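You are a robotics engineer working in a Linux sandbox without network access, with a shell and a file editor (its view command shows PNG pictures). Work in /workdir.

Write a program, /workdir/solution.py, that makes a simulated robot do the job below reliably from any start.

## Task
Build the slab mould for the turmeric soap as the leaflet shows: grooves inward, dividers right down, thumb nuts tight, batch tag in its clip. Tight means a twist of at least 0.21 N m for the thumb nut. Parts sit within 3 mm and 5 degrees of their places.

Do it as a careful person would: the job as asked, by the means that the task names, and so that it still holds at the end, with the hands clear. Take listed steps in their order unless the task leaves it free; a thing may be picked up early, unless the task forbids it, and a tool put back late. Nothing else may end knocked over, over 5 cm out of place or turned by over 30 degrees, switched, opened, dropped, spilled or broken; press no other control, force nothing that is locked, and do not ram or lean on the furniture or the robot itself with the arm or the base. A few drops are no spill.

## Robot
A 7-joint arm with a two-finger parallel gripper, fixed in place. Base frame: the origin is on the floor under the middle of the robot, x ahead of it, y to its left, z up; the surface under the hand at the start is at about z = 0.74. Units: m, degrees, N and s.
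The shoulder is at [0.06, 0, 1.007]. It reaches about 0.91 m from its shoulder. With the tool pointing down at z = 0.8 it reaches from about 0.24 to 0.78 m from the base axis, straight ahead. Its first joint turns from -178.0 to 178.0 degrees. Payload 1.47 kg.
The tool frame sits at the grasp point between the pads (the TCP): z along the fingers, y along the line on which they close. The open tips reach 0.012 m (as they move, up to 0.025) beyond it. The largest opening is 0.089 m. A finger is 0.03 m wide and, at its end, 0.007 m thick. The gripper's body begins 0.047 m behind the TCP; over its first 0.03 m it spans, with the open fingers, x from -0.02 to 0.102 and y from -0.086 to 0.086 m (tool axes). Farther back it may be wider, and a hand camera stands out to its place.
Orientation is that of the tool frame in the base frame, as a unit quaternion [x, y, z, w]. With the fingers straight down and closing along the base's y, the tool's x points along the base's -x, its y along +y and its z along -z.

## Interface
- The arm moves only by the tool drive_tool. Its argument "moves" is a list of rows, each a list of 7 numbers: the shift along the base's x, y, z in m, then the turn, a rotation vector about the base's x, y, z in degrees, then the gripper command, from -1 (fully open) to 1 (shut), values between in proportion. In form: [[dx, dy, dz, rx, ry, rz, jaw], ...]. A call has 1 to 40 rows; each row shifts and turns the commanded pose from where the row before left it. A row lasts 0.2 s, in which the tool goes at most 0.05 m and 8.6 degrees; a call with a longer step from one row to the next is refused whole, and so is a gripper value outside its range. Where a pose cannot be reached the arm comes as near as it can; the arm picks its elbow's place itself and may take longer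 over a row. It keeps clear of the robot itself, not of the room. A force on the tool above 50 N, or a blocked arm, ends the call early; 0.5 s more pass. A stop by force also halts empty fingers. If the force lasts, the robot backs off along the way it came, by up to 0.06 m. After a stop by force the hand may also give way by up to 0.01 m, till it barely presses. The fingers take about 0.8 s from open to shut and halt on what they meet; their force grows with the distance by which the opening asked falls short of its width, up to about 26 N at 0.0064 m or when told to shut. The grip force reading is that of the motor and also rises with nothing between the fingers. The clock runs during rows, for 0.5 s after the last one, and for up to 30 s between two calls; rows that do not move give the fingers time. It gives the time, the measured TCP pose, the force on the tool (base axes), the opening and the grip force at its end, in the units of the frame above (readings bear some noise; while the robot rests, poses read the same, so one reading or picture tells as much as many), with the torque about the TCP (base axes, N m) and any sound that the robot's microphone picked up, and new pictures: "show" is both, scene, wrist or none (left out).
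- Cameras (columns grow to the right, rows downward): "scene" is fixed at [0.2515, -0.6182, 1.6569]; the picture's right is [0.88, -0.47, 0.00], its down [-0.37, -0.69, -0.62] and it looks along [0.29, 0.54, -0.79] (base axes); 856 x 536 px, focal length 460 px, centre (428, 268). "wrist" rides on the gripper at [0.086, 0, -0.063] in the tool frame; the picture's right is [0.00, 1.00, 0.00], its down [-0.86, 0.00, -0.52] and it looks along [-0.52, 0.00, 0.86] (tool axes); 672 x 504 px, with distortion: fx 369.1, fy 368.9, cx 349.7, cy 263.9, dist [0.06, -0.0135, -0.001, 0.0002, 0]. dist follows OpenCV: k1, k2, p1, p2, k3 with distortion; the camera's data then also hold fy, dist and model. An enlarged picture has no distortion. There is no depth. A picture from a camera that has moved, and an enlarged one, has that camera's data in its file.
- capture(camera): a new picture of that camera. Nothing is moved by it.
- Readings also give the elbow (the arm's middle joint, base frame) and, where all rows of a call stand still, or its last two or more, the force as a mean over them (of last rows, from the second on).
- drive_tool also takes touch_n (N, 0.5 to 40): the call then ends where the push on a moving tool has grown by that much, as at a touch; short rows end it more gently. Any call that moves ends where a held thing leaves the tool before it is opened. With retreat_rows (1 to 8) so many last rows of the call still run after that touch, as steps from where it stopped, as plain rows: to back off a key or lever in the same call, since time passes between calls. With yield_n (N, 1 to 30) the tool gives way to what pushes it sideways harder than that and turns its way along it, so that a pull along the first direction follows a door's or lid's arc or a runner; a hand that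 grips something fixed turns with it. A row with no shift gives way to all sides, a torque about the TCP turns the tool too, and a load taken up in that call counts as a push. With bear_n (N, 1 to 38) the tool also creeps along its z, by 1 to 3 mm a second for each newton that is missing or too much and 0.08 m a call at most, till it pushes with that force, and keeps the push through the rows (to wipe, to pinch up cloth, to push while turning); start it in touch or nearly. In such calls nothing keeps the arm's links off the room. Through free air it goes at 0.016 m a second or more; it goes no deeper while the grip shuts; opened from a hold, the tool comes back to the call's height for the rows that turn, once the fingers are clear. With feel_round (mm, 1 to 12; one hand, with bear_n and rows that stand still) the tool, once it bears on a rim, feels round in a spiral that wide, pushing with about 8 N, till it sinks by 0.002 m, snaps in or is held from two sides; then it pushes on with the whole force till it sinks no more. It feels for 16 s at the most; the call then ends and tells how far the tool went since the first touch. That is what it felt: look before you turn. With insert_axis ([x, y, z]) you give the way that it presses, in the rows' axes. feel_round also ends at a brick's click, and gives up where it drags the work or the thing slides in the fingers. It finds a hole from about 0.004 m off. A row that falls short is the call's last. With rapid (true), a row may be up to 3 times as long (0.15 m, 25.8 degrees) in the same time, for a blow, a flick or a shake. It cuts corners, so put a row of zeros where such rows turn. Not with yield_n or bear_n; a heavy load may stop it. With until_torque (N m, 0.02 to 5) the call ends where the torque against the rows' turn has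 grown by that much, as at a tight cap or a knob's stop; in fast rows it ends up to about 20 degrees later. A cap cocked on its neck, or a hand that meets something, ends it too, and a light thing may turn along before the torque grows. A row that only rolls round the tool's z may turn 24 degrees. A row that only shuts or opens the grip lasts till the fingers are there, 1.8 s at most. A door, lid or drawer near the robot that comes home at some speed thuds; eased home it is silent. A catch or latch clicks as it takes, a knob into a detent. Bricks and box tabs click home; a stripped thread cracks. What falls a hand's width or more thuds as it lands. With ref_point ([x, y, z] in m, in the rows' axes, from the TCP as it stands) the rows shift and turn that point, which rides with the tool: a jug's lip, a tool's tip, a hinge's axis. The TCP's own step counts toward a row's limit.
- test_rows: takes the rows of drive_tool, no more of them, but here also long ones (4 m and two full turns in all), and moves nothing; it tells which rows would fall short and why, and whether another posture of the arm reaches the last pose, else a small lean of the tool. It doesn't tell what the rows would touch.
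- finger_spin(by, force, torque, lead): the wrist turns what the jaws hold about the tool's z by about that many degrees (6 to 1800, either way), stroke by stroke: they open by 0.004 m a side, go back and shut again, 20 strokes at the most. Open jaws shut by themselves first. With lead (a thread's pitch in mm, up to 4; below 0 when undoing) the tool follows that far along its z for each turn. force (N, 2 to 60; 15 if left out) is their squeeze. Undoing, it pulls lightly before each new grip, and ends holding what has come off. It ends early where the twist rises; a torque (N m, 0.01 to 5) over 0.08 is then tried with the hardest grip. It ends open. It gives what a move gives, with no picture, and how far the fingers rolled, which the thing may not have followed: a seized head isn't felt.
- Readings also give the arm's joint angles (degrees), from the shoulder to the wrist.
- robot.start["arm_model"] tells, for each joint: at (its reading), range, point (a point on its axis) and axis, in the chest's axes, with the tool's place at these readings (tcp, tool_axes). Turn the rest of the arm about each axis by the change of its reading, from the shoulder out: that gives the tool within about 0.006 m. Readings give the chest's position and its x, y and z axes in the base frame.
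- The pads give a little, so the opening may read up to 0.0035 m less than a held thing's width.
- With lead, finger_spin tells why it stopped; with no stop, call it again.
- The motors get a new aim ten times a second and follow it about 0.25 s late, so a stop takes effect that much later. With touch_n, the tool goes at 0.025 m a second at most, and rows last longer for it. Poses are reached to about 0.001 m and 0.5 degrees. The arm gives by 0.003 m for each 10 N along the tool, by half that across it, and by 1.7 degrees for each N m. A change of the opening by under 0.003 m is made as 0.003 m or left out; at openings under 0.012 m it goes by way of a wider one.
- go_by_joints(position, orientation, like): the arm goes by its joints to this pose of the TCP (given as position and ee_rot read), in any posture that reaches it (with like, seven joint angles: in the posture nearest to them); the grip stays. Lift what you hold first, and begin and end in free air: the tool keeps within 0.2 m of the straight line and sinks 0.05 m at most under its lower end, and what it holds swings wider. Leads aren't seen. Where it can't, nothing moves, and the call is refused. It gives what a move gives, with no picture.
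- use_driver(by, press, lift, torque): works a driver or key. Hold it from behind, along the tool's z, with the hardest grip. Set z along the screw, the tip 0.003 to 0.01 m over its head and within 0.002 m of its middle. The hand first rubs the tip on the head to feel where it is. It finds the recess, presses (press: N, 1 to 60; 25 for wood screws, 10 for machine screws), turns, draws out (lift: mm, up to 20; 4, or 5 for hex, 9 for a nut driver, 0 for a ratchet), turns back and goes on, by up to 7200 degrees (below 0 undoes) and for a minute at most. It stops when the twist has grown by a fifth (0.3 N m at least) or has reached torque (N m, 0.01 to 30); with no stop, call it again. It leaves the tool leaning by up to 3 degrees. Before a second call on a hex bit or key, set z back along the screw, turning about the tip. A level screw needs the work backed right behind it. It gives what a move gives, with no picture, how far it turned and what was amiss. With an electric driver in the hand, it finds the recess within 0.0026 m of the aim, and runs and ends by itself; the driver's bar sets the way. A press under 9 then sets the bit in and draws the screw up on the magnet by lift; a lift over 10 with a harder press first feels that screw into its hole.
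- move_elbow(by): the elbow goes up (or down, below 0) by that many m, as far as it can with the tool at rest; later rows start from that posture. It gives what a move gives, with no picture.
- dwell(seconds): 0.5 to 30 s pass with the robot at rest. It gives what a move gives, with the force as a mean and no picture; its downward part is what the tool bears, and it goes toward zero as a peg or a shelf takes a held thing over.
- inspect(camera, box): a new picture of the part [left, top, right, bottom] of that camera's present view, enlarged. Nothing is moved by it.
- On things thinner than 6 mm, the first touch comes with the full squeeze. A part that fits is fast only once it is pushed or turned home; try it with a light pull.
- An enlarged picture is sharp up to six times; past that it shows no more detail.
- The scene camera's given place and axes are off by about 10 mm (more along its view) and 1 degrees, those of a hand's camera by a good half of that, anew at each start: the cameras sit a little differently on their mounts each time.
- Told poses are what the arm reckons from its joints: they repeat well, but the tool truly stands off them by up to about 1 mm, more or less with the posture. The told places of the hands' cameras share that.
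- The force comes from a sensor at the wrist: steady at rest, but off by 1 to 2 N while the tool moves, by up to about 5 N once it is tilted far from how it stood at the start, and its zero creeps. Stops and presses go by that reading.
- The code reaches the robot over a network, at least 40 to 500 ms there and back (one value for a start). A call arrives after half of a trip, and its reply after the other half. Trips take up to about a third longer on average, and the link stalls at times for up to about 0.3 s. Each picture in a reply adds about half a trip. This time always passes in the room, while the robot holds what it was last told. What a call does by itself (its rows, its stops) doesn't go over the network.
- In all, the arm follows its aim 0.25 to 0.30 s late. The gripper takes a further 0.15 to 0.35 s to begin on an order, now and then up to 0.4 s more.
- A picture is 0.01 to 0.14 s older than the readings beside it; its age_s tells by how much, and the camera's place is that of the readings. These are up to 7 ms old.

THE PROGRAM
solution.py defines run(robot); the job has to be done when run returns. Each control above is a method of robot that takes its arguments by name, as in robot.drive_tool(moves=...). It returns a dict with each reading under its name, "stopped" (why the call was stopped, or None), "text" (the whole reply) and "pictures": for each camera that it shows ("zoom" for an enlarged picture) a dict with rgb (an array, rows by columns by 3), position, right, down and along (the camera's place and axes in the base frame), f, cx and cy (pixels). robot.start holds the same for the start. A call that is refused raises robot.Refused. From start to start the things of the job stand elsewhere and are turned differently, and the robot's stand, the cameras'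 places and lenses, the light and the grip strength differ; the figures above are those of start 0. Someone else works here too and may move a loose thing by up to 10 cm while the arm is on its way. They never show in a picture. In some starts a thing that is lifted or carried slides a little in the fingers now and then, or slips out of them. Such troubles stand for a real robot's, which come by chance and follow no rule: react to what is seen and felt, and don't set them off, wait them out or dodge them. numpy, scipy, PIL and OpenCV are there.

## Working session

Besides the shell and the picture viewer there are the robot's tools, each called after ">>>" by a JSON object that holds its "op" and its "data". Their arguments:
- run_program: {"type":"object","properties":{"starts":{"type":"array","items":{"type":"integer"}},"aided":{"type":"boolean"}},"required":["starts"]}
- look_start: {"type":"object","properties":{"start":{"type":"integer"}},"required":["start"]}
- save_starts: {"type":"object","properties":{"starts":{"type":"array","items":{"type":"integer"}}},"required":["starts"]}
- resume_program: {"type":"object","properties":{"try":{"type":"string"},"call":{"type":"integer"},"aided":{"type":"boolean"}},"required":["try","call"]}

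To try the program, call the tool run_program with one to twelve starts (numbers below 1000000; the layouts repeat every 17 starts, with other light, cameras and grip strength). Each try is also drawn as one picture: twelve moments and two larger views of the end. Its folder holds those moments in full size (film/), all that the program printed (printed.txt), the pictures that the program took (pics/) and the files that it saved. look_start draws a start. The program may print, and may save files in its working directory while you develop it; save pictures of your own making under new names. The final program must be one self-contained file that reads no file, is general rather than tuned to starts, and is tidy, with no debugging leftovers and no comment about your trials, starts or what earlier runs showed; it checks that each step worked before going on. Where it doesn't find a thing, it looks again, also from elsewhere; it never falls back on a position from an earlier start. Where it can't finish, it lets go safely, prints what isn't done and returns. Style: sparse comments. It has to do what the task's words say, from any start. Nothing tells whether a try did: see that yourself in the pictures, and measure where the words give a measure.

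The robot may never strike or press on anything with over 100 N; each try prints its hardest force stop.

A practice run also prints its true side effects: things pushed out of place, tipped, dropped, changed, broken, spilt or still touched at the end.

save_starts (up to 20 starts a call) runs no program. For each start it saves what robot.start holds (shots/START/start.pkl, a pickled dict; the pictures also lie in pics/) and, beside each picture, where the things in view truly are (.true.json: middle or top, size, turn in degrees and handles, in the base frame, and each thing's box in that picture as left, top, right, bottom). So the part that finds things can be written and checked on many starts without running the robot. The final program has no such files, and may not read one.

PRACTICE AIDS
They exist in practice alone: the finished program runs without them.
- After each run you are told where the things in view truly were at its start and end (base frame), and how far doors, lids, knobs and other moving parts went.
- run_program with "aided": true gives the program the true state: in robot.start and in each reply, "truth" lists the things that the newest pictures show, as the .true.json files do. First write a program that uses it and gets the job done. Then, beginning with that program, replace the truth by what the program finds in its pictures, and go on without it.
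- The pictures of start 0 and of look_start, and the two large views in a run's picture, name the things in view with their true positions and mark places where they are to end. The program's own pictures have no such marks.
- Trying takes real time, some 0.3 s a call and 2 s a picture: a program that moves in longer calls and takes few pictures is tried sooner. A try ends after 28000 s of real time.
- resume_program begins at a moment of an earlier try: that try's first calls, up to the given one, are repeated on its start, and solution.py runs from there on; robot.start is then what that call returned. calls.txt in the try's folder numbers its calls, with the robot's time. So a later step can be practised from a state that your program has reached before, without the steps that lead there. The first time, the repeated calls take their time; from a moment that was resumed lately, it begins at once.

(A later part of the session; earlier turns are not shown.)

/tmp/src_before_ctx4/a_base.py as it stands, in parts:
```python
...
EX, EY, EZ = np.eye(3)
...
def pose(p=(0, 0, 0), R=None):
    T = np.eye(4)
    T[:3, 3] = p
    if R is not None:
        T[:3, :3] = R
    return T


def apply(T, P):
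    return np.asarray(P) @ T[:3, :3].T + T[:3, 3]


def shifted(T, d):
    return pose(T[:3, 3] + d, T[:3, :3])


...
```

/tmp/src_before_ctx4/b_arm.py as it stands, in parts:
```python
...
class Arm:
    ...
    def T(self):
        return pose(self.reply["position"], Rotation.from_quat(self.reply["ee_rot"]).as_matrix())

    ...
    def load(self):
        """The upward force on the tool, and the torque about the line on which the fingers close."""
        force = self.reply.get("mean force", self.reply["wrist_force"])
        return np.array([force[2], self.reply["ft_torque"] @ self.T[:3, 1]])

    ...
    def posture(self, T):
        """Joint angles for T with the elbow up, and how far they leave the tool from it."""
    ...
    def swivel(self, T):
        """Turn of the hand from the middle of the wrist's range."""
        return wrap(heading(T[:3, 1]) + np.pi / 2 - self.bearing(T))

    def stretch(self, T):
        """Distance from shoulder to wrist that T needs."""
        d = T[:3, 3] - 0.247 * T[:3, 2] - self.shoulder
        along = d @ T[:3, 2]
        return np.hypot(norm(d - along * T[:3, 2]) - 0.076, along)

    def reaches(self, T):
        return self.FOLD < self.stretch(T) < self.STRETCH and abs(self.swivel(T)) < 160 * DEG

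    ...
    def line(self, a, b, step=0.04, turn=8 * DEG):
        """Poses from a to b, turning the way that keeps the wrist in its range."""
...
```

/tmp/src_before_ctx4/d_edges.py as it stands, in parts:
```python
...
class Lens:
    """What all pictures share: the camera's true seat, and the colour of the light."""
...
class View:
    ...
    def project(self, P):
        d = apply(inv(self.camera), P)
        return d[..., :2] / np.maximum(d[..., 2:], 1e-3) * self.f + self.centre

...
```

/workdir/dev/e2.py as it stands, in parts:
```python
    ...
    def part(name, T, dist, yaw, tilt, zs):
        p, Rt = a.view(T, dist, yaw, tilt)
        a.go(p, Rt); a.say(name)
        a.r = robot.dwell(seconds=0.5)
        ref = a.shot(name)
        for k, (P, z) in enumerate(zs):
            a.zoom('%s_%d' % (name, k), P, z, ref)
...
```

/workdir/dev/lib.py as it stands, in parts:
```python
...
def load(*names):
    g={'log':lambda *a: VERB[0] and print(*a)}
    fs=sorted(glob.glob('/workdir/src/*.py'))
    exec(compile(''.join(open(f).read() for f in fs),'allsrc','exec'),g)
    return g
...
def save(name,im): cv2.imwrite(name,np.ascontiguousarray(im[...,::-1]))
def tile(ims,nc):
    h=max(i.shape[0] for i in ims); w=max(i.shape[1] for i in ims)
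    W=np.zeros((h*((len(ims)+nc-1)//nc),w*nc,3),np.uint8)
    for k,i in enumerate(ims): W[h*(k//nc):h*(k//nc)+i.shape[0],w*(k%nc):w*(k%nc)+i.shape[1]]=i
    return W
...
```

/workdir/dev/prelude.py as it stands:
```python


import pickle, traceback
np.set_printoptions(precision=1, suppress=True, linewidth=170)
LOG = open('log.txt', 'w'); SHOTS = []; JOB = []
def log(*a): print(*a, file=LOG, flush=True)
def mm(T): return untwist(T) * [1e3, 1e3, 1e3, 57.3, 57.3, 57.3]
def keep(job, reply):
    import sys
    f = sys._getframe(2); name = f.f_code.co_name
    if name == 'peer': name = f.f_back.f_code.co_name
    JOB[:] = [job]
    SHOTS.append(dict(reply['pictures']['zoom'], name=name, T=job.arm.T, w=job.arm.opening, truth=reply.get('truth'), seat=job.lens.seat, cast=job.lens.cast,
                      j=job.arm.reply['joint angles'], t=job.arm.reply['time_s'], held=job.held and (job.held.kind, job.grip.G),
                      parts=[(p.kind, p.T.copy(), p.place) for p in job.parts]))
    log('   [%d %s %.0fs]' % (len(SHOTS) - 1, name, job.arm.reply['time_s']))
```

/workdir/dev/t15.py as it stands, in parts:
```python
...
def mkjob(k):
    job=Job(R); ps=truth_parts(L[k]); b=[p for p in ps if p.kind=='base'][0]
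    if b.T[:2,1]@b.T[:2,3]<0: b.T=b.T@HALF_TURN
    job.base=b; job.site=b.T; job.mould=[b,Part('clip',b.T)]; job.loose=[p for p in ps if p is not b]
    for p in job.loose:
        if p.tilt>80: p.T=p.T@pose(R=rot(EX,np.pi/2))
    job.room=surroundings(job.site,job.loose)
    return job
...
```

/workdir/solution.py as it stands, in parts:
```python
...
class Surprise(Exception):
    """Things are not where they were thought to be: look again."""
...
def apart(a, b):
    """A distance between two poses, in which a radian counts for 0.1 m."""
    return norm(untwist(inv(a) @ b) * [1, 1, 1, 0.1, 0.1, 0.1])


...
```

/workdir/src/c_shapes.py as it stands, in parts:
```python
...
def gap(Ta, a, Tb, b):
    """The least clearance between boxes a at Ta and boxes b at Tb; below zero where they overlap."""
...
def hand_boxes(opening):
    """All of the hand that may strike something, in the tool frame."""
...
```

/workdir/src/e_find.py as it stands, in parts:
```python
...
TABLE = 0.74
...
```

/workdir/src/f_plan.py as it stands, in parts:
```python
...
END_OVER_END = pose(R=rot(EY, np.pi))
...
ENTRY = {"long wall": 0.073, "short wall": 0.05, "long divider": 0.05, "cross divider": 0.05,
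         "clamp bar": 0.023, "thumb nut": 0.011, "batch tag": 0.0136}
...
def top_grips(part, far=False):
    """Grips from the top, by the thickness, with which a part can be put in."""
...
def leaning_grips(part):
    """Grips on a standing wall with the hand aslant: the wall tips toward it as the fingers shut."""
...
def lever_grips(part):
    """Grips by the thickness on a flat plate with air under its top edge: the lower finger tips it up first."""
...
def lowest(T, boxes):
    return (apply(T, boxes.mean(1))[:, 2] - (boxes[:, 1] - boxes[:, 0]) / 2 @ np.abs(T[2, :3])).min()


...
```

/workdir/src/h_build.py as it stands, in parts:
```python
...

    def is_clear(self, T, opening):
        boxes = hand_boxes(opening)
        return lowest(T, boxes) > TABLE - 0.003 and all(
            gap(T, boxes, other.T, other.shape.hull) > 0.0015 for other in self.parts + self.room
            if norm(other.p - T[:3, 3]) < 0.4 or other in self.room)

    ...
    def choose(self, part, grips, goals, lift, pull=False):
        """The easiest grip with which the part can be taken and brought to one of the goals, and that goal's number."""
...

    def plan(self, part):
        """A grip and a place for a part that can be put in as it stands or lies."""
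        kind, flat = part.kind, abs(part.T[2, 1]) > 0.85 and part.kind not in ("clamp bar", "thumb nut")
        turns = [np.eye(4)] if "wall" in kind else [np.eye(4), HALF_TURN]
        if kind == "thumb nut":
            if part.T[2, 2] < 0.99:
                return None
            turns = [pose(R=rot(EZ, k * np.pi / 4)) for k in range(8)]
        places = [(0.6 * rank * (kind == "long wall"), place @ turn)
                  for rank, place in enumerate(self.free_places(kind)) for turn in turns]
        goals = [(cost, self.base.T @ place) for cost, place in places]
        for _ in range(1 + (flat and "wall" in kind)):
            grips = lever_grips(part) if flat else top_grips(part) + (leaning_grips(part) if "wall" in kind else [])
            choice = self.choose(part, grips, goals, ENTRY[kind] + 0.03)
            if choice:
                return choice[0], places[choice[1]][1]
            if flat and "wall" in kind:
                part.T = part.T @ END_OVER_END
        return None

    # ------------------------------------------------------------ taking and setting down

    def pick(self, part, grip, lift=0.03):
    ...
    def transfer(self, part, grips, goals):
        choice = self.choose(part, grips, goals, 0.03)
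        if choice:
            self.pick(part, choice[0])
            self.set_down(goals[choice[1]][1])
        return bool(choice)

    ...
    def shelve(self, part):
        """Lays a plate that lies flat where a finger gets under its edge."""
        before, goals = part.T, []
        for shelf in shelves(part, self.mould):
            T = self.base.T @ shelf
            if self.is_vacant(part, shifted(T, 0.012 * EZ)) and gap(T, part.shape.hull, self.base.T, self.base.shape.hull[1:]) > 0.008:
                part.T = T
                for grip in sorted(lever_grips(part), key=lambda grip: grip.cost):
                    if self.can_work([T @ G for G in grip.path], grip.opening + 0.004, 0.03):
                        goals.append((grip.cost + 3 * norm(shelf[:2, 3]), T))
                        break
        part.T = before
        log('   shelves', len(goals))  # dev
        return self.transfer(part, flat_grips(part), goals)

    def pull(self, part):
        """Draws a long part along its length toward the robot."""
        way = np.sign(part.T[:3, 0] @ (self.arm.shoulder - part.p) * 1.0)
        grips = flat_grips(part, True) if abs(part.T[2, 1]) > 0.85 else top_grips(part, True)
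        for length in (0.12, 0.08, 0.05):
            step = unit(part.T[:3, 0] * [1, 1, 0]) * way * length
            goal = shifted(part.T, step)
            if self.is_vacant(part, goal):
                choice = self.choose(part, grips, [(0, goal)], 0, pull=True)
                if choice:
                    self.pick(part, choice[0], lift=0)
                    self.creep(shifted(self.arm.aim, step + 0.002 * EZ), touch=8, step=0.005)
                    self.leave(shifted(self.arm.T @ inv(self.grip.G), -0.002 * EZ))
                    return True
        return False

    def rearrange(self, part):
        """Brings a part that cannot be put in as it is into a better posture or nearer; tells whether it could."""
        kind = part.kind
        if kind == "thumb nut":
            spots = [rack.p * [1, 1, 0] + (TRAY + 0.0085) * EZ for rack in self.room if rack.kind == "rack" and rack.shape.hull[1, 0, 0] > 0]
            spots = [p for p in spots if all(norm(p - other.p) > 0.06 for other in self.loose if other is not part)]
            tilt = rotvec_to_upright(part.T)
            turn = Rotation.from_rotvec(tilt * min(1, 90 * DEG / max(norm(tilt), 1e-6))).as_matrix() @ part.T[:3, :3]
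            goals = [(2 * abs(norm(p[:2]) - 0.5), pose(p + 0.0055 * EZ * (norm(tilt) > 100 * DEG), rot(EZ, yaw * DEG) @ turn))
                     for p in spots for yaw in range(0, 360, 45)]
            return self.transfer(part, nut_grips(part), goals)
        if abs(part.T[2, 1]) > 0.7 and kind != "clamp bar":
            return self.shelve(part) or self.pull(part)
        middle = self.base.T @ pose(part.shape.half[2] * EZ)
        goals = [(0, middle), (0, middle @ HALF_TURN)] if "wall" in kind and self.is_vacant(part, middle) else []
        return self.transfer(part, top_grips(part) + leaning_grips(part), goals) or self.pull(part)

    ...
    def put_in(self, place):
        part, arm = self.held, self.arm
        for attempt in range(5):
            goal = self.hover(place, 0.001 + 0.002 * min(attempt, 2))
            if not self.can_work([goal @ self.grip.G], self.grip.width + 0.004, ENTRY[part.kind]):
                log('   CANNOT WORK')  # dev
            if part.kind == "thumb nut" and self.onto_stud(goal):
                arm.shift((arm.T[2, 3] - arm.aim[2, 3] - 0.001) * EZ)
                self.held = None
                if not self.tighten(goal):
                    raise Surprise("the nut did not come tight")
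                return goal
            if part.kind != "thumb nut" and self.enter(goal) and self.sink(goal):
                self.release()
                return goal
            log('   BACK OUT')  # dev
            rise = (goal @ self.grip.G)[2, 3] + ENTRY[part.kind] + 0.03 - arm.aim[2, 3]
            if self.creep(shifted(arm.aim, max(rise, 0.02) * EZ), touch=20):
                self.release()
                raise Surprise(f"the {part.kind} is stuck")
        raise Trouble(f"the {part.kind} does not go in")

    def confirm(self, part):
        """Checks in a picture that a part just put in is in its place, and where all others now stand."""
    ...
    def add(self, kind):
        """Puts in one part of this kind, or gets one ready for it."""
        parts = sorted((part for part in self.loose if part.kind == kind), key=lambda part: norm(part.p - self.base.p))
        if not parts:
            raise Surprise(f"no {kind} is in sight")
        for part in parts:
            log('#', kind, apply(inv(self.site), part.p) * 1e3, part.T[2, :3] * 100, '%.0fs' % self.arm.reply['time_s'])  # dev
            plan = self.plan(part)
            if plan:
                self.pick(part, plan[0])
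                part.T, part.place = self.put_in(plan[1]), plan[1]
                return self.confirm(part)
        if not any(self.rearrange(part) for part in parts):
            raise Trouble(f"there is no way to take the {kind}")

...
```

```bash
cd /workdir && sed -i "s/g={'log':lambda \*a: VERB\[0\] and print(\*a)}/g={'log':lambda *a: VERB[0] and print(*a),'mm':lambda T: g['untwist'](T)*[1e3,1e3,1e3,57.3,57.3,57.3]}/" dev/lib.py && python dev/t15.py
```

```text
 0 lw0 lw10L8c2.5 sw0c0.4 sw10c0.4 ld0 ld0 cd10c0.4 cd0 cd0 cd0 cb0c1.0 cb0 tn0 tn0 bt0 1s
 1 lw0 lw0c0.4 sw0 sw0 ld0 ld0 cd0 cd0 cd0 cd0 cb0c1.0 cb0 tn0 tn0 bt0 1s
 2 lw0 lw10c0.4 sw0 sw0 ld0 ld0 cd0 cd0 cd0 cd0 cb0c1.0 cb0 tn0 tn0 bt0 1s
 3 lw-10 lw-10L8c2.5 sw0 sw0 ld0 ld0 cd0 cd0 cd0 cd0 cb0c1.0 cb0 tn0 tn0 bt0 1s
 4 lw0 lw:NONE sw0c0.4 sw10c0.4 ld0 ld0 cd0c0.4 cd0c0.4 cd0 cd0 cb0c1.0 cb0 tn0 tn0 bt0 1s
 5 lw0 lw-10c0.4 sw0 sw0 ld0 ld0 cd10 cd10 cd0 cd0 cb0c1.0 cb0 tn0 tn0 bt0 1s
 6 lw-10 lw-20c0.4 sw0 sw0 ld0 ld0 cd0 cd0 cd0 cd0 cb0c1.0 cb0 tn:NONE tn0 bt0 1s
 7 lw0 lw-10c0.7 sw0 sw0 ld0 ld0 cd0 cd0 cd0 cd0 cb0c1.0 cb0 tn0 tn-0 bt0 1s
 8 lw0 lw0L15c3.4 sw0c0.4 sw10c0.4 ld0 ld0 cd0 cd0 cd0 cd0 cb0c1.0 cb0 tn0 tn0 bt0 1s
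 9 lw0 lw0c0.4 sw10c0.4 sw10L15c3.4 ld0 ld0 cd0 cd0 cd0 cd10 cb0 cb-10 tn0 tn0 bt0 1s
10 lw0 lw0L15c3.4 sw0 sw0 ld0 ld0 cd0c0.4 cd10 cd0 cd0 cb0c1.0 cb0 tn0 tn0 bt0 1s
11 lw-10 lw:NONE sw0 sw0 ld0 ld0 cd0 cd0 cd0 cd0 cb0c1.0 cb0 tn0 tn0 bt0 1s
12 lw0 lw0L15c3.4 sw0 sw0 ld0 ld0 cd0 cd0 cd0 cd0 cb0c1.0 cb0 tn0 tn0 bt0 1s
13 lw0c0.4 lw-10c0.7 sw0 sw0 ld0 ld0 cd0 cd0 cd0 cd0 cb0c1.0 cb0 tn0 tn0 bt0 1s
14 lw-28 lw-45c0.8 sw0 sw0 ld10 ld10c0.4 cd0 cd0 cd0 cd0 cb0c1.0 cb0 tn0 tn-0 bt0 1s
15 lw-10c0.4 sw0 sw0 ld0 ld0c0.4 cd10 cd10 cd0 cd0 cb0c1.0 cb0 tn0 tn0 tn0 bt0 1s
16 lw0 lw:NONE sw0 sw0 ld0 ld0 cd0 cd0 cd0 cd0 cb0c1.0 cb0 tn0 tn0 bt0 1s
```

```bash
cd /workdir && python - <<'E'
p='/workdir/src/h_build.py'; s=open(p).read()
old=s[s.index('        for _ in range(1 + (flat and "wall" in kind)):'):s.index('    # ------------------------------------------------------------ taking and setting down')]
new='''        ways = [lever_grips if flat else top_grips] + [lever_grips if flat else leaning_grips] * ("wall" in kind)
        for way in ways:
            choice = self.choose(part, way(part), goals, ENTRY[kind] + 0.03)
            if choice:
                return choice[0], places[choice[1]][1]
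            if flat and "wall" in kind:
                part.T = part.T @ END_OVER_END
        return None

'''
s=s.replace(old,new)
open(p,'w').write(s)
E
python dev/t15.py; cat > /tmp/t.py <<'E'
import sys; sys.path.insert(0,'/workdir/dev')
from t15 import *
job=mkjob(6)
for p in job.loose:
    if p.kind=='thumb nut': print(p.p,p.tilt,p.T[2,2],[ (job.arm.reaches(p.T@g.G), round(job.arm.stretch(p.T@g.G),3)) for g in top_grips(p)][:4], [min((gap(p.T@g.G,hand_boxes(g.opening),o.T,o.shape.hull).round(4),o.kind) for o in job.parts+job.room) for g in top_grips(p)][::2])
E
python /tmp/t.py
```

```text
 0 lw0 lw10L8c2.5 sw0c0.4 sw10c0.4 ld0 ld0 cd10c0.4 cd0 cd0 cd0 cb0c1.0 cb0 tn0 tn0 bt0 1s
 1 lw0 lw0c0.4 sw0 sw0 ld0 ld0 cd0 cd0 cd0 cd0 cb0c1.0 cb0 tn0 tn0 bt0 1s
 2 lw0 lw10c0.4 sw0 sw0 ld0 ld0 cd0 cd0 cd0 cd0 cb0c1.0 cb0 tn0 tn0 bt0 1s
 3 lw-10 lw-45c0.8 sw0 sw0 ld0 ld0 cd0 cd0 cd0 cd0 cb0c1.0 cb0 tn0 tn0 bt0 1s
 4 lw0 lw:NONE sw0c0.4 sw10c0.4 ld0 ld0 cd0c0.4 cd0c0.4 cd0 cd0 cb0c1.0 cb0 tn0 tn0 bt0 1s
 5 lw0 lw-10c0.4 sw0 sw0 ld0 ld0 cd10 cd10 cd0 cd0 cb0c1.0 cb0 tn0 tn0 bt0 1s
 6 lw-10 lw-20c0.4 sw0 sw0 ld0 ld0 cd0 cd0 cd0 cd0 cb0c1.0 cb0 tn:NONE tn0 bt0 1s
 7 lw0 lw-10c0.7 sw0 sw0 ld0 ld0 cd0 cd0 cd0 cd0 cb0c1.0 cb0 tn0 tn-0 bt0 1s
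 8 lw0 lw0L15c3.4 sw0c0.4 sw10c0.4 ld0 ld0 cd0 cd0 cd0 cd0 cb0c1.0 cb0 tn0 tn0 bt0 1s
 9 lw0 lw0c0.4 sw10c0.4 sw10L15c3.4 ld0 ld0 cd0 cd0 cd0 cd10 cb0 cb-10 tn0 tn0 bt0 1s
10 lw0 lw0L15c3.4 sw0 sw0 ld0 ld0 cd0c0.4 cd10 cd0 cd0 cb0c1.0 cb0 tn0 tn0 bt0 1s
11 lw-10 lw:NONE sw0 sw0 ld0 ld0 cd0 cd0 cd0 cd0 cb0c1.0 cb0 tn0 tn0 bt0 1s
12 lw0 lw0L15c3.4 sw0 sw0 ld0 ld0 cd0 cd0 cd0 cd0 cb0c1.0 cb0 tn0 tn0 bt0 1s
13 lw0c0.4 lw-10c0.7 sw0 sw0 ld0 ld0 cd0 cd0 cd0 cd0 cb0c1.0 cb0 tn0 tn0 bt0 1s
14 lw-28 lw-45c0.8 sw0 sw0 ld10 ld10c0.4 cd0 cd0 cd0 cd0 cb0c1.0 cb0 tn0 tn-0 bt0 1s
15 lw-10c0.4 sw0 sw0 ld0 ld0c0.4 cd10 cd10 cd0 cd0 cb0c1.0 cb0 tn0 tn0 tn0 bt0 1s
16 lw0 lw:NONE sw0 sw0 ld0 ld0 cd0 cd0 cd0 cd0 cb0c1.0 cb0 tn0 tn0 bt0 1s
[ 0.47 -0.04  0.76] 0.0 1.0 [(np.True_, np.float64(0.335)), (np.True_, np.float64(0.335)), (np.True_, np.float64(0.335)), (np.True_, np.float64(0.335))] [(np.float64(0.0025), 'base'), (np.float64(-0.0004), 'cross divider'), (np.float64(-0.0101), 'base'), (np.float64(0.0012), 'thumb nut'), (np.float64(0.0025), 'base'), (np.float64(-0.0004), 'cross divider'), (np.float64(0.007), 'thumb nut'), (np.float64(0.0012), 'thumb nut')]
[ 0.38 -0.09  0.76] 0.0 1.0000000000000002 [(np.True_, np.float64(0.254)), (np.True_, np.float64(0.254)), (np.True_, np.float64(0.254)), (np.True_, np.float64(0.254))] [(np.float64(0.007), 'thumb nut'), (np.float64(0.0012), 'thumb nut'), (np.float64(0.007), 'thumb nut'), (np.float64(0.0012), 'thumb nut'), (np.float64(0.007), 'thumb nut'), (np.float64(0.0012), 'thumb nut'), (np.float64(0.007), 'thumb nut'), (np.float64(0.0012), 'thumb nut')]
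```

```bash
cd /workdir && python - <<'E'
p='/workdir/src/h_build.py'; s=open(p).read()
old=s[s.index('    def is_clear(self, T, opening):'):s.index('    def plan(self, part):')]
new='''    def is_clear(self, T, opening, part):
        """Whether the hand at T keeps clear of the table, the room and all parts but this one."""
        boxes = hand_boxes(opening)
        near = [other for other in self.parts if other is not part and norm(other.p - T[:3, 3]) < 0.4]
        return lowest(T, boxes) > TABLE - 0.003 and all(
            gap(T, boxes, other.T, other.shape.hull) > 0.0015 for other in near + self.room)

    def can_work(self, part, T, path, opening, lift):
        """Whether the hand can follow the path of a grip on the part at T, coming along its fingers, and rise by lift."""
        arm, poses = self.arm, [T @ G for G in path]
        start = poses[0]
        return (start[2, 2] < -0.3 and all(arm.reaches(P) for P in (*poses, shifted(poses[-1], lift * EZ)))
                and gap(start, hand_boxes(opening), T, part.shape.boxes) > 0.001
                and self.is_clear(start, opening, part) and self.is_clear(start @ pose(-0.035 * EZ), opening, part)
                and (abs(start[2, 1]) < 0.1 or arm.posture(start)[1] < 0.002))

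    def choose(self, part, grips, goals, lift):
        """The easiest grip with which the part can be taken and brought to one of the goals, and that goal's number."""
        arm, able, options = self.arm, {}, []
        for grip in grips:
            start = part.T @ grip.path[0]
            if arm.reaches(start):
                options += [(grip.cost + cost + max(abs(arm.swivel(start)), abs(arm.swivel(T @ grip.G))), k, grip)
                            for k, (cost, T) in enumerate(goals)]
        for _, k, grip in sorted(options, key=lambda option: option[0]):
            if grip not in able:
                able[grip] = self.can_work(part, part.T, grip.path, grip.opening, min(lift, 0.03))
            if able[grip] and self.can_work(part, goals[k][1], [grip.G], grip.width + 0.008, lift):
                log('   plan cost %.2f goal %d' % (grip.cost, k), 'G', mm(grip.G)[:3], 'z', grip.G[:3, 2] * 100)  # dev
                return grip, k
        return None

'''
s=s.replace(old,new)
s=s.replace('''        before, goals = part.T, []
        for shelf''','''        goals, levers = [], sorted(lever_grips(part), key=lambda grip: grip.cost)
        for shelf''')
s=s.replace('''                part.T = T
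                for grip in sorted(lever_grips(part), key=lambda grip: grip.cost):
                    if self.can_work([T @ G for G in grip.path], grip.opening + 0.004, 0.03):
                        goals.append((grip.cost + 3 * norm(shelf[:2, 3]), T))
                        break
        part.T = before
''','''                grip = next((grip for grip in levers if self.can_work(part, T, grip.path, grip.opening + 0.002, 0.03)), None)
                if grip:
                    goals.append((grip.cost + 3 * norm(shelf[:2, 3]), T))
''')
s=s.replace("self.choose(part, grips, [(0, goal)], 0, pull=True)","self.choose(part, grips, [(0, goal)], 0)")
s=s.replace("self.can_work([goal @ self.grip.G], self.grip.width + 0.004, ENTRY[part.kind])","self.can_work(part, goal, [self.grip.G], self.grip.width + 0.004, ENTRY[part.kind])")
open(p,'w').write(s)
E
cat > /tmp/t.py <<'E'
import sys; sys.path.insert(0,'/workdir/dev')
from t15 import *
for k,kind in ((0,'long wall'),(8,'long wall'),(9,'short wall'),(10,'long wall'),(12,'long wall')):
    job=mkjob(k); p=max([p for p in job.loose if p.kind==kind],key=lambda p:norm(p.p-job.arm.shoulder))
    job.loose=[q for q in job.loose if q.kind!=kind or q is p]
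    r=[]
    for g in top_grips(p):
        T=p.T@g.G; r.append((round(job.arm.stretch(T),3),round(job.arm.stretch(shifted(T,.03*EZ)),3),round(np.degrees(np.arcsin(g.G[0,2]))),round(np.degrees(job.arm.swivel(T))),round(g.G[0,3],3),round(g.G[2,3],3),job.is_clear(T,g.opening,p),gap(T,hand_boxes(g.opening),p.T,p.shape.boxes).round(3),round(job.arm.posture(T)[1],4) if len(r)%7==0 else None))
    print(k,p.p)
    for x in sorted(set(r),key=lambda x:x[0])[:60:12]: print('  ',*x)
E
python /tmp/t.py; grep -l "TROUBLE" runs/012*/log.txt
```

```text
0 [0.59 0.54 0.77]
   0.607 0.606 45 -65 -0.045 0.035 False 0.007 None
   0.61 0.609 45 -64 -0.03 0.035 False 0.007 None
   0.614 0.613 36 -65 -0.039 0.026 False 0.003 None
   0.615 0.614 36 115 -0.037 0.018 False -0.009 None
   0.618 0.616 45 -62 0.0 0.035 False 0.003 None
8 [0.62 0.53 0.77]
   0.623 0.622 45 -65 -0.045 0.035 False 0.003 None
   0.627 0.625 45 116 -0.03 0.035 False -0.009 None
   0.63 0.629 45 -63 -0.015 0.035 False 0.003 None
   0.632 0.63 45 117 -0.011 0.025 False -0.009 0.0001
   0.634 0.634 36 116 -0.024 0.026 False -0.009 None
9 [ 0.66 -0.49  0.77]
   0.547 0.545 45 -137 -0.06 0.035 False 0.003 None
   0.556 0.554 45 43 -0.045 0.035 True 0.007 None
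   0.562 0.559 45 -138 -0.039 0.017 False 0.006 None
   0.567 0.565 36 43 -0.052 0.018 False 0.007 0.0
   0.572 0.572 36 43 -0.042 0.036 True 0.003 None
10 [0.51 0.63 0.77]
   0.685 0.686 -28 -81 0.022 0.026 False 0.007 None
   0.685 0.685 -36 -79 -0.006 0.026 False 0.003 0.2403
   0.685 0.686 -20 -82 0.033 0.017 False 0.007 None
   0.685 0.685 -36 -78 -0.021 0.026 False 0.007 None
   0.685 0.686 -28 -81 0.024 0.036 False 0.007 None
12 [0.54 0.58 0.77]
   0.674 0.676 -10 95 0.016 0.016 False 0.007 None
   0.674 0.675 -20 -83 -0.01 0.025 False 0.003 None
   0.674 0.674 -28 -82 -0.025 0.018 False 0.003 None
   0.674 0.676 -10 -87 0.032 0.024 False 0.003 None
   0.674 0.675 -20 -82 -0.025 0.025 True 0.003 None
runs/012_start42/log.txt
runs/012_start46/log.txt
runs/012_start47/log.txt
runs/012_start59/log.txt
runs/012_start63/log.txt
```

```bash
cd /workdir && cat > /tmp/t.py <<'E'
import sys; sys.path.insert(0,'/workdir/dev')
from t15 import *
for k,kind in ((0,'long wall'),(8,'long wall'),(9,'short wall')):
    job=mkjob(k); p=max([p for p in job.loose if p.kind==kind],key=lambda p:norm(p.p-job.arm.shoulder))
    job.loose=[q for q in job.loose if q.kind!=kind or q is p]
    r=[]
    for g in top_grips(p):
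        T=p.T@g.G
        if job.arm.reaches(T) and gap(T,hand_boxes(g.opening),p.T,p.shape.boxes)>.001:
            f=lambda T: min((gap(T,hand_boxes(g.opening),o.T,o.shape.hull).round(4),o.kind) for o in job.parts+job.room if o is not p)
            r.append((round(g.cost,2),round(np.degrees(np.arcsin(g.G[0,2]))),round(np.degrees(job.arm.swivel(T))),*f(T),*f(T@pose(-.035*EZ))))
    print(k,p.p,len(r))
    for x in sorted(set(r),key=lambda x:x[0])[:6]: print('  ',*x)
E
python /tmp/t.py; grep -B1 TROUBLE runs/012*/log.txt | cut -c1-120
```

```text
0 [0.59 0.54 0.77] 86
   1.47 28 -63 0.0001 bench end -0.0049 bench end
   1.84 28 -64 -0.0045 bench end -0.0096 bench end
   1.87 28 -63 -0.0004 bench end -0.0055 bench end
   1.88 36 -63 -0.0085 bench end -0.0149 bench end
   2.2 20 115 0.0 bench end -0.0037 bench end
   2.2 20 -65 0.0 bench end -0.0037 bench end
8 [0.62 0.53 0.77] 22
   2.63 36 -65 -0.0059 bench end -0.012 bench end
   2.73 45 -64 -0.0095 bench end -0.0167 bench end
   2.76 45 -63 -0.006 bench end -0.0132 bench end
   3.03 36 -65 -0.0066 bench end -0.0126 bench end
   3.11 45 -65 -0.0139 bench end -0.0211 bench end
   3.13 45 -64 -0.0103 bench end -0.0176 bench end
9 [ 0.66 -0.49  0.77] 232
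   1.42 20 41 0.0194 rack 0.0312 rack
   1.42 20 -139 -0.0016 batch tag -0.0016 batch tag
   1.47 28 41 0.0195 cross divider 0.0333 rack
   1.47 28 -139 -0.0016 batch tag -0.0016 batch tag
   1.8 20 -138 -0.0016 batch tag -0.0016 batch tag
   1.8 20 42 0.0061 rack 0.0312 rack
runs/012_start42/log.txt-# long wall [620. 530. 765.]
runs/012_start42/log.txt:TROUBLE out of reach
--
runs/012_start46/log.txt-# long wall [543. 578. 770.]
runs/012_start46/log.txt:TROUBLE out of reach
--
runs/012_start47/log.txt-# thumb nut [589.  31. 836.]
runs/012_start47/log.txt:TROUBLE out of reach
--
runs/012_start59/log.txt-# long wall [620. 530. 765.]
runs/012_start59/log.txt:TROUBLE out of reach
--
runs/012_start63/log.txt-STUCK
runs/012_start63/log.txt:TROUBLE stuck
```

```bash
cd /workdir && cat > /tmp/t.py <<'E'
import sys; sys.path.insert(0,'/workdir/dev')
from t15 import *
ims=[]
for k in (0,8,10,12,3,7):
    job=mkjob(k); pic=pickle.load(open('shots/%d/start.pkl'%k,'rb'))['pictures']['scene']
    v=View(pic,np.eye(4),0,Lens()); im=pic['rgb'].copy()
    for x,col in ((-.63,(255,0,0)),(-.7,(0,255,0)),(-.8,(0,0,255))):
        for z in (-.76,-.02):
            uv=v.project(apply(job.site,[[x,-1.0 if z<-.5 else -.25,z],[x,.5,z]])).round().astype(int)
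            cv2.line(im,tuple(uv[0].tolist()),tuple(uv[1].tolist()),col,1)
    ims.append(im[60:400,60:560])
save('/tmp/m.png',tile(ims,3))
E
python /tmp/t.py
```

```text
(no output)
```

View /tmp/m.png

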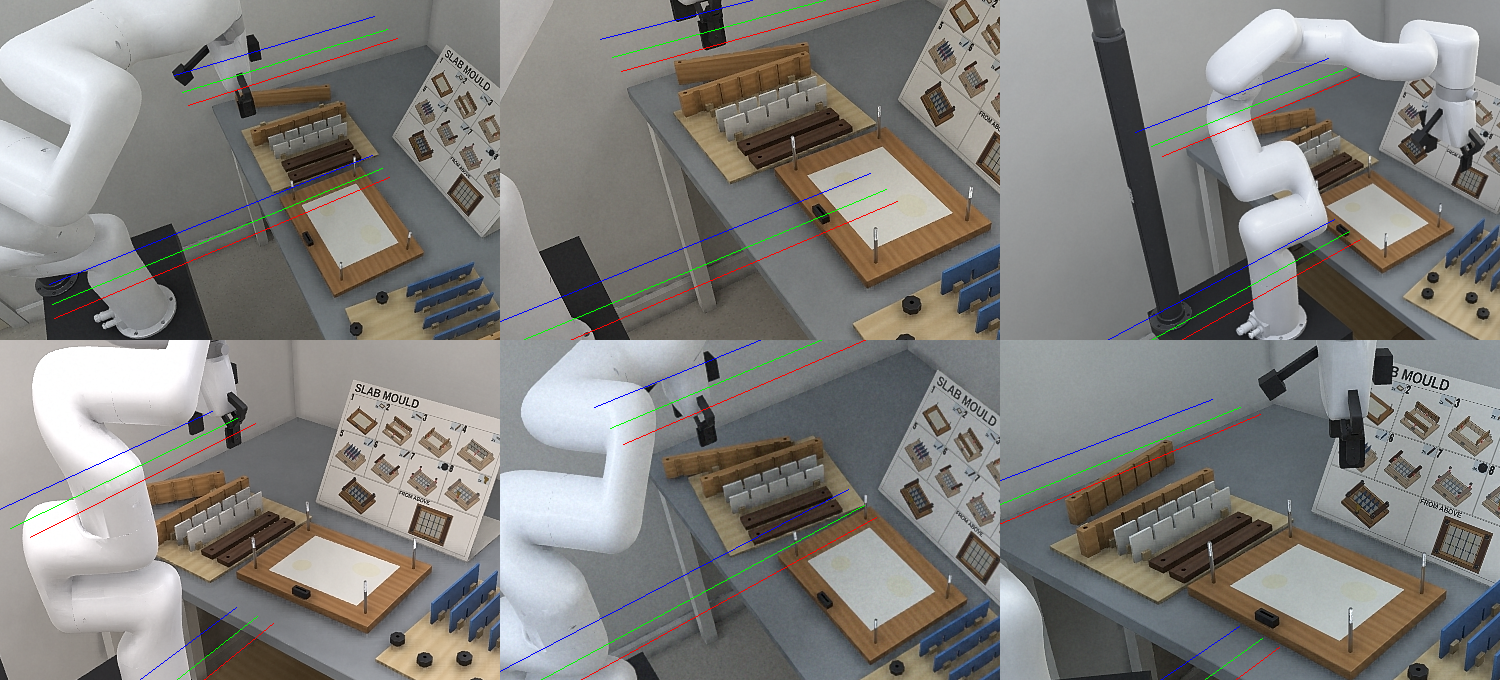

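```bash
cd /workdir && python - <<'E'
p='/workdir/src/h_build.py'; s=open(p).read()
old=s[s.index('        ways = [lever_grips if flat'):s.index('    # ------------------------------------------------------------ taking and setting down')]
new='''        for _ in range(1 + (flat and "wall" in kind)):
            choice = self.choose(part, lever_grips(part) if flat else self.standing_grips(part), goals, ENTRY[kind] + 0.03)
            if choice:
                return choice[0], places[choice[1]][1]
            if flat and "wall" in kind:
                part.T = part.T @ END_OVER_END
        return None

    def standing_grips(self, part):
        racked = any(other.kind == "rack" and apart(other.T, part.T) < 0.005 for other in self.room)
        return top_grips(part) + (leaning_grips(part) if "wall" in part.kind and not racked else [])

'''
s=s.replace(old,new)
s=s.replace("self.transfer(part, top_grips(part) + leaning_grips(part), goals)","self.transfer(part, self.standing_grips(part), goals)")
old=s[s.index("        parts = sorted((part for part in self.loose if part.kind == kind)"):s.index("        if not any(self.rearrange(part)")]
new='''        parts = [part for part in self.loose if part.kind == kind]
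        if not parts:
            raise Surprise(f"no {kind} is in sight")
        plans = [(part, *plan) for part in parts for plan in [self.plan(part)] if plan]
        if plans:
            part, grip, place = max(plans, key=lambda plan: abs(plan[1].G[0, 2]) - norm(plan[0].p - self.base.p) / 10)
            log('#', kind, apply(inv(self.site), part.p) * 1e3, part.T[2, :3] * 100, 'cost %.2f' % grip.cost, 'G', mm(grip.G)[:3], 'z', grip.G[:3, 2] * 100, '%.0fs' % self.arm.reply['time_s'])  # dev
            self.pick(part, grip)
            part.T, part.place = self.put_in(place), place
            return self.confirm(part)
        log('# rearrange', kind, [(apply(inv(self.site), part.p) * 1e3, part.T[2, :3] * 100) for part in parts])  # dev
'''
s=s.replace(old,new)
s=s.replace('''                log('   plan cost %.2f goal %d' % (grip.cost, k), 'G', mm(grip.G)[:3], 'z', grip.G[:3, 2] * 100)  # dev
''','')
open(p,'w').write(s)
E
cat > dev/mk.sh <<'E'
#!/bin/bash
cd /workdir && cat src/*.py dev/prelude.py dev/run_${1:-all}.py > solution.py && python -m py_compile solution.py && echo built
E
chmod +x dev/mk.sh; dev/mk.sh
```

```text
built
```

>>> {"op": "run_program", "data": {"starts": [1,8], "aided": true}}

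```text
start 1: the program ran to its end; ended at 443 s after 225 calls; force stops 0; side effects: slab end0 is still touched; picture: runs/014_start1/film.png
truly, at the start (base frame, m): mould base middle [0.511, 0.102, 0.786], turned -90.0 degrees; short mould wall middle [0.544, -0.294, 0.773], turned -7.0 degrees; long divider middle [0.489, 0.463, 0.773], turned 6.0 degrees; clamp bar middle [0.497, 0.381, 0.754], turned -84.0 degrees; long mould wall middle [0.479, 0.557, 0.773], turned -174.0 degrees; long mould wall middle [0.484, 0.507, 0.773], turned -174.0 degrees; long divider middle [0.492, 0.425, 0.773], turned 6.0 degrees; clamp bar middle [0.502, 0.334, 0.754], turned -84.0 degrees; short mould wall middle [0.538, -0.34, 0.773], turned -7.0 degrees; cross divider middle [0.565, -0.128, 0.773], turned -7.0 degrees; cross divider middle [0.56, -0.169, 0.773], turned -7.0 degrees; cross divider middle [0.554, -0.21, 0.773], turned -7.0 degrees; batch tag middle [0.374, -0.319, 0.789], turned -7.0 degrees; cross divider middle [0.549, -0.251, 0.773], turned -7.0 degrees; thumb nut middle [0.431, -0.112, 0.756], turned -97.0 degrees; thumb nut middle [0.363, -0.118, 0.756], turned -59.0 degrees
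truly, at the end (base frame, m): mould base middle [0.508, 0.102, 0.786], turned -91.0 degrees; short mould wall middle [0.504, -0.01, 0.885], turned -1.0 degrees; long divider middle [0.489, 0.463, 0.773], turned 6.0 degrees; clamp bar middle [0.497, 0.381, 0.754], turned -84.0 degrees; long mould wall middle [0.419, 0.105, 0.785], turned -91.0 degrees; long mould wall middle [0.596, 0.101, 0.785], turned 89.0 degrees; long divider middle [0.492, 0.425, 0.773], turned 6.0 degrees; clamp bar middle [0.502, 0.334, 0.754], turned -84.0 degrees; short mould wall middle [0.538, -0.339, 0.773], turned -7.0 degrees; cross divider middle [0.565, -0.128, 0.773], turned -7.0 degrees; cross divider middle [0.56, -0.169, 0.773], turned -7.0 degrees; cross divider middle [0.554, -0.209, 0.773], turned -7.0 degrees; batch tag middle [0.374, -0.319, 0.789], turned -7.0 degrees; cross divider middle [0.549, -0.25, 0.773], turned -7.0 degrees; thumb nut middle [0.431, -0.111, 0.756], turned -97.0 degrees; thumb nut middle [0.363, -0.118, 0.756], turned -59.0 degrees

start 8: the program ran to its end; ended at 856 s after 439 calls; force stops 0; side effects: slab cross2 is still touched; picture: runs/014_start8/film.png
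truly, at the start (base frame, m): mould base middle [0.616, 0.006, 0.786], turned -92.0 degrees; short mould wall middle [0.645, -0.395, 0.773], turned -3.0 degrees; long divider middle [0.585, 0.344, 0.773], turned 0.0 degrees; clamp bar middle [0.585, 0.262, 0.754], turned -90.0 degrees; long mould wall middle [0.585, 0.438, 0.773], turned 180.0 degrees; long mould wall middle [0.62, 0.53, 0.765], turned -19.0 degrees; long divider middle [0.585, 0.306, 0.773], turned 0.0 degrees; clamp bar middle [0.585, 0.214, 0.754], turned -90.0 degrees; short mould wall middle [0.643, -0.441, 0.773], turned -3.0 degrees; cross divider middle [0.653, -0.229, 0.773], turned -3.0 degrees; cross divider middle [0.651, -0.27, 0.773], turned -3.0 degrees; cross divider middle [0.649, -0.311, 0.773], turned -3.0 degrees; batch tag middle [0.478, -0.433, 0.789], turned -3.0 degrees; cross divider middle [0.647, -0.351, 0.773], turned -3.0 degrees; thumb nut middle [0.518, -0.222, 0.756], turned -93.0 degrees; thumb nut middle [0.47, -0.272, 0.756], turned -93.0 degrees
truly, at the end (base frame, m): mould base middle [0.615, 0.006, 0.786], turned -92.0 degrees; short mould wall middle [0.621, 0.12, 0.785], turned 178.0 degrees; long divider middle [0.644, 0.006, 0.785], turned 88.0 degrees; clamp bar middle [0.585, 0.262, 0.754], turned -90.0 degrees; long mould wall middle [0.704, 0.003, 0.785], turned 88.0 degrees; long mould wall middle [0.527, 0.009, 0.785], turned -92.0 degrees; long divider middle [0.59, 0.008, 0.785], turned 88.0 degrees; clamp bar middle [0.585, 0.214, 0.754], turned -90.0 degrees; short mould wall middle [0.613, -0.108, 0.785], turned -2.0 degrees; cross divider middle [0.619, 0.072, 0.785], turned -2.0 degrees; cross divider middle [0.618, 0.028, 0.785],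 turned -2.0 degrees; cross divider middle [0.617, -0.015, 0.865], turned -3.0 degrees; batch tag middle [0.478, -0.434, 0.789], turned -3.0 degrees; cross divider middle [0.647, -0.351, 0.773], turned -3.0 degrees; thumb nut middle [0.518, -0.222, 0.756], turned -93.0 degrees; thumb nut middle [0.47, -0.272, 0.756], turned -93.0 degrees
```

```bash
cd /workdir && sed -n '/^survey/,$p' runs/014_start1/log.txt | cut -c1-150 | head -120
```

```text
survey cb88 cb82 cd90 cd89 cd88 cd87 ld88 ld85 lw92 lw88 sw93 sw89 bt93 tn90 tn88 tn87 tn85 9
# long wall [-404.2  -28.4   12.4] [ -0.1  -0.5 100. ] cost 0.00 G [-0.  -0.  13.8] z [   0.    0. -100.] 89s
   [18 locate 110s]
   locate 0.96 214 [ 0.3  0.  -0.1 -0.   0.  -0. ]
   gripped 18.1 short 0.0
   [19 pick 119s]
   in hand [96.9] [-0.2 -0.3  0.2  0.   0.1 -0.1]
   [20 hover 129s]
   in hand [95.1 87.5 61.1 25.4 20.7] [ 0.2 -0.2 -0.   0.  -0.2  0. ]
   mould 0.99 51 [-0.4  0.3 -0.1  0.  -0.   0. ]
   load 0.1 0.05 z 4.5
   load 7.7 0.01 z -1.9
   load 1.6 0.04 z -7.4
   load 0.6 -0.01 z -9.2
      stop: stopped in row 16: the force on the tool changed by as much as was asked; the commanded po
   left -0.7
   [21 overview 155s]
   mould 0.93 595 [ 0.8  0.3 -0.2 -0.   0.  -0. ]
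   confirm 0.93 480 [ 0. -0. -0. -0.  0. -0.] 0.98 [-0.  -0.1 -0.4  0.  -0.1  0. ]
# long wall [-453.9  -33.5   12.3] [ -0.1  -0.5 100. ] cost 0.40 G [-0.  -0.  21.8] z [   0.    0. -100.] 155s
   [22 locate 160s]
   locate 0.92 216 [ 0.3 -0.1  0.1 -0.  -0.  -0. ]
   gripped 18.1 short 0.0
   [23 pick 169s]
   in hand [95.9] [ 0.3 -0.1 -0.1 -0.   0.1 -0.2]
   [24 hover 178s]
   in hand [101.   93.   65.6  27.2  23.6] [ 0.5 -0.   0.4  0.  -0.2  0.1]
   mould 0.90 324 [ 0.4 -0.3  0.2 -0.  -0.   0.1]
   load -0.2 0.02 z 7.7
   load 6.0 0.10 z -0.3
   load 8.7 0.11 z -0.4
   load 10.5 -0.02 z -0.6
   load 11.5 -0.06 z -1.0
   BACK OUT
   [25 hover 202s]
   in hand [100.8  93.4  58.2  29.5  19.5] [-0.2 -0.1  0.7 -0.  -0.1 -0.1]
   mould 0.90 324 [-0.4 -0.2 -0.  -0.   0.   0. ]
   load 0.1 0.03 z 8.0
   load 6.2 -0.04 z -0.8
   load 7.0 0.08 z -0.8
   load 11.2 0.01 z -0.8
   load 11.6 -0.04 z -1.3
   BACK OUT
   [26 hover 224s]
   in hand [100.4  92.9  43.1  25.8  13.6] [ 0.   0.1  0.7 -0.   0.   0. ]
   mould 0.90 325 [-0.  -0.1  0.  -0.   0.   0. ]
   load -0.1 -0.00 z 8.8
   load 3.7 0.07 z -0.9
   load 3.2 0.03 z -3.5
   load 0.4 0.01 z -5.5
      stop: stopped in row 16: the force on the tool changed by as much as was asked; the commanded po
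   left -0.7
   [27 overview 252s]
   mould 0.88 956 [-0.4  1.1 -1.3  0.   0.  -0.2]
   confirm 0.92 363 [-0.4  0.2  0.  -0.  -0.   0. ] 0.93 [-0.   0.1  0.4  0.   0.  -0. ]
# short wall [396.6  35.2  12.6] [  0.1   0.1 100. ] cost 0.00 G [ 0.   0.  13.8] z [   0.   -0. -100.] 252s
   [28 locate 257s]
   locate 0.93 112 [-0.2  0.  -0.1 -0.  -0.  -0.2]
   gripped 12.0 short 0.0
   [29 pick 266s]
   in hand [102.5] [ 0.  -0.2 -0.1  0.   0.  -0.1]
   [30 hover 275s]
   in hand [99.5 91.1 67.2 28.7 24.3] [-0.1  0.1 -0.2 -0.  -0.1 -0. ]
   mould 0.93 360 [-0.2  0.1  0.3  0.  -0.  -0. ]
   load -0.1 -0.05 z 6.0
   load 2.8 0.20 z -3.5
   load 2.5 0.17 z -5.2
   load 2.6 0.04 z -7.9
   load 2.1 -0.00 z -9.4
   BACK OUT
   [31 hover 299s]
   in hand [44.3 47.1 40.  36.4 25.5] [ 0.6 -0.  -0.2 -0.   2.1 -0.1]
   mould 0.93 370 [-0.2  0.   0.   0.  -0.  -0. ]
   load 0.0 -0.01 z 7.0
   load -0.1 -0.02 z -3.8
      stop: stopped in row 7: the force on the tool changed by as much as was asked; the commanded pos
   left 22.8
      stop: stopped in row 3: the force on the tool changed by as much as was asked; the commanded pos
   left 22.2
   [32 height_left 312s]
   in hand [31.9 29.5 32.4 28.4 15. ] [ -0.    0.1 -12.3   0.   -2.2  -0.1]
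   left 12.7
      stop: stopped in row 3: the force on the tool changed by as much as was asked; the commanded pos
   left 9.9
   [33 height_left 317s]
   in hand [34.7 34.5 30.  14.9 21.5] [ 0.1  0.1  0.1 -0.  -0.  -0.1]
   left 13.2
      stop: stopped in row 3: the force on the tool changed by as much as was asked; the commanded pos
   left 9.9
   [34 height_left 322s]
   in hand [34.3 35.9 30.5 17.  20.8] [ 0.1  0.   1.8  0.  -0.9 -0.1]
   left 16.1
   BACK OUT
   [35 hover 335s]
   in hand [40.1 37.2 24.3 23.8 28.3] [ 0.  -0.1  0.1  0.  -0.   0.1]
   mould 0.84 393 [ 0.7 -1.2  0.9 -0.  -0.  -0.1]
   load -0.0 -0.00 z 7.2
   load 0.0 0.04 z -4.0
      stop: stopped in row 9: the force on the tool changed by as much as was asked; the commanded pos
   left 14.5
      stop: stopped in row 3: the force on the tool changed by as much as was asked; the commanded pos
   left 14.6
   [36 height_left 348s]
   in hand [29.8 29.3 14.5 12.4 15. ] [-0.4  0.4 -0.1 -0.   0.  -0.1]
   left 15.3
      stop: stopped in row 3: the force on the tool changed by as much as was asked; the commanded pos
   left 14.4
   [37 height_left 353s]
   in hand [33.9 31.4 31.3 18.9 12.4] [-0.1  0.4 -0.1 -0.   0.  -0. ]
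   left 14.8
      stop: stopped in row 3: the force on the tool changed by as much as was asked; the commanded pos
   left 14.1
   [38 height_left 358s]
   in hand [35.3 29.4 28.7 20.4 18.5] [ 0.2  0.1 -0.1 -0.   0.1 -0.1]
   left 14.6
   BACK OUT
   [39 hover 370s]
   in hand [28.8 35.9 27.8 28.5 32.1] [-0.4 -0.4 -3.3  0.  -6.9  0.1]
   mould 0.78 399 [ 0.4 -1.6 -0.4  0.  -0.   0. ]
   [40 hover 376s]
```

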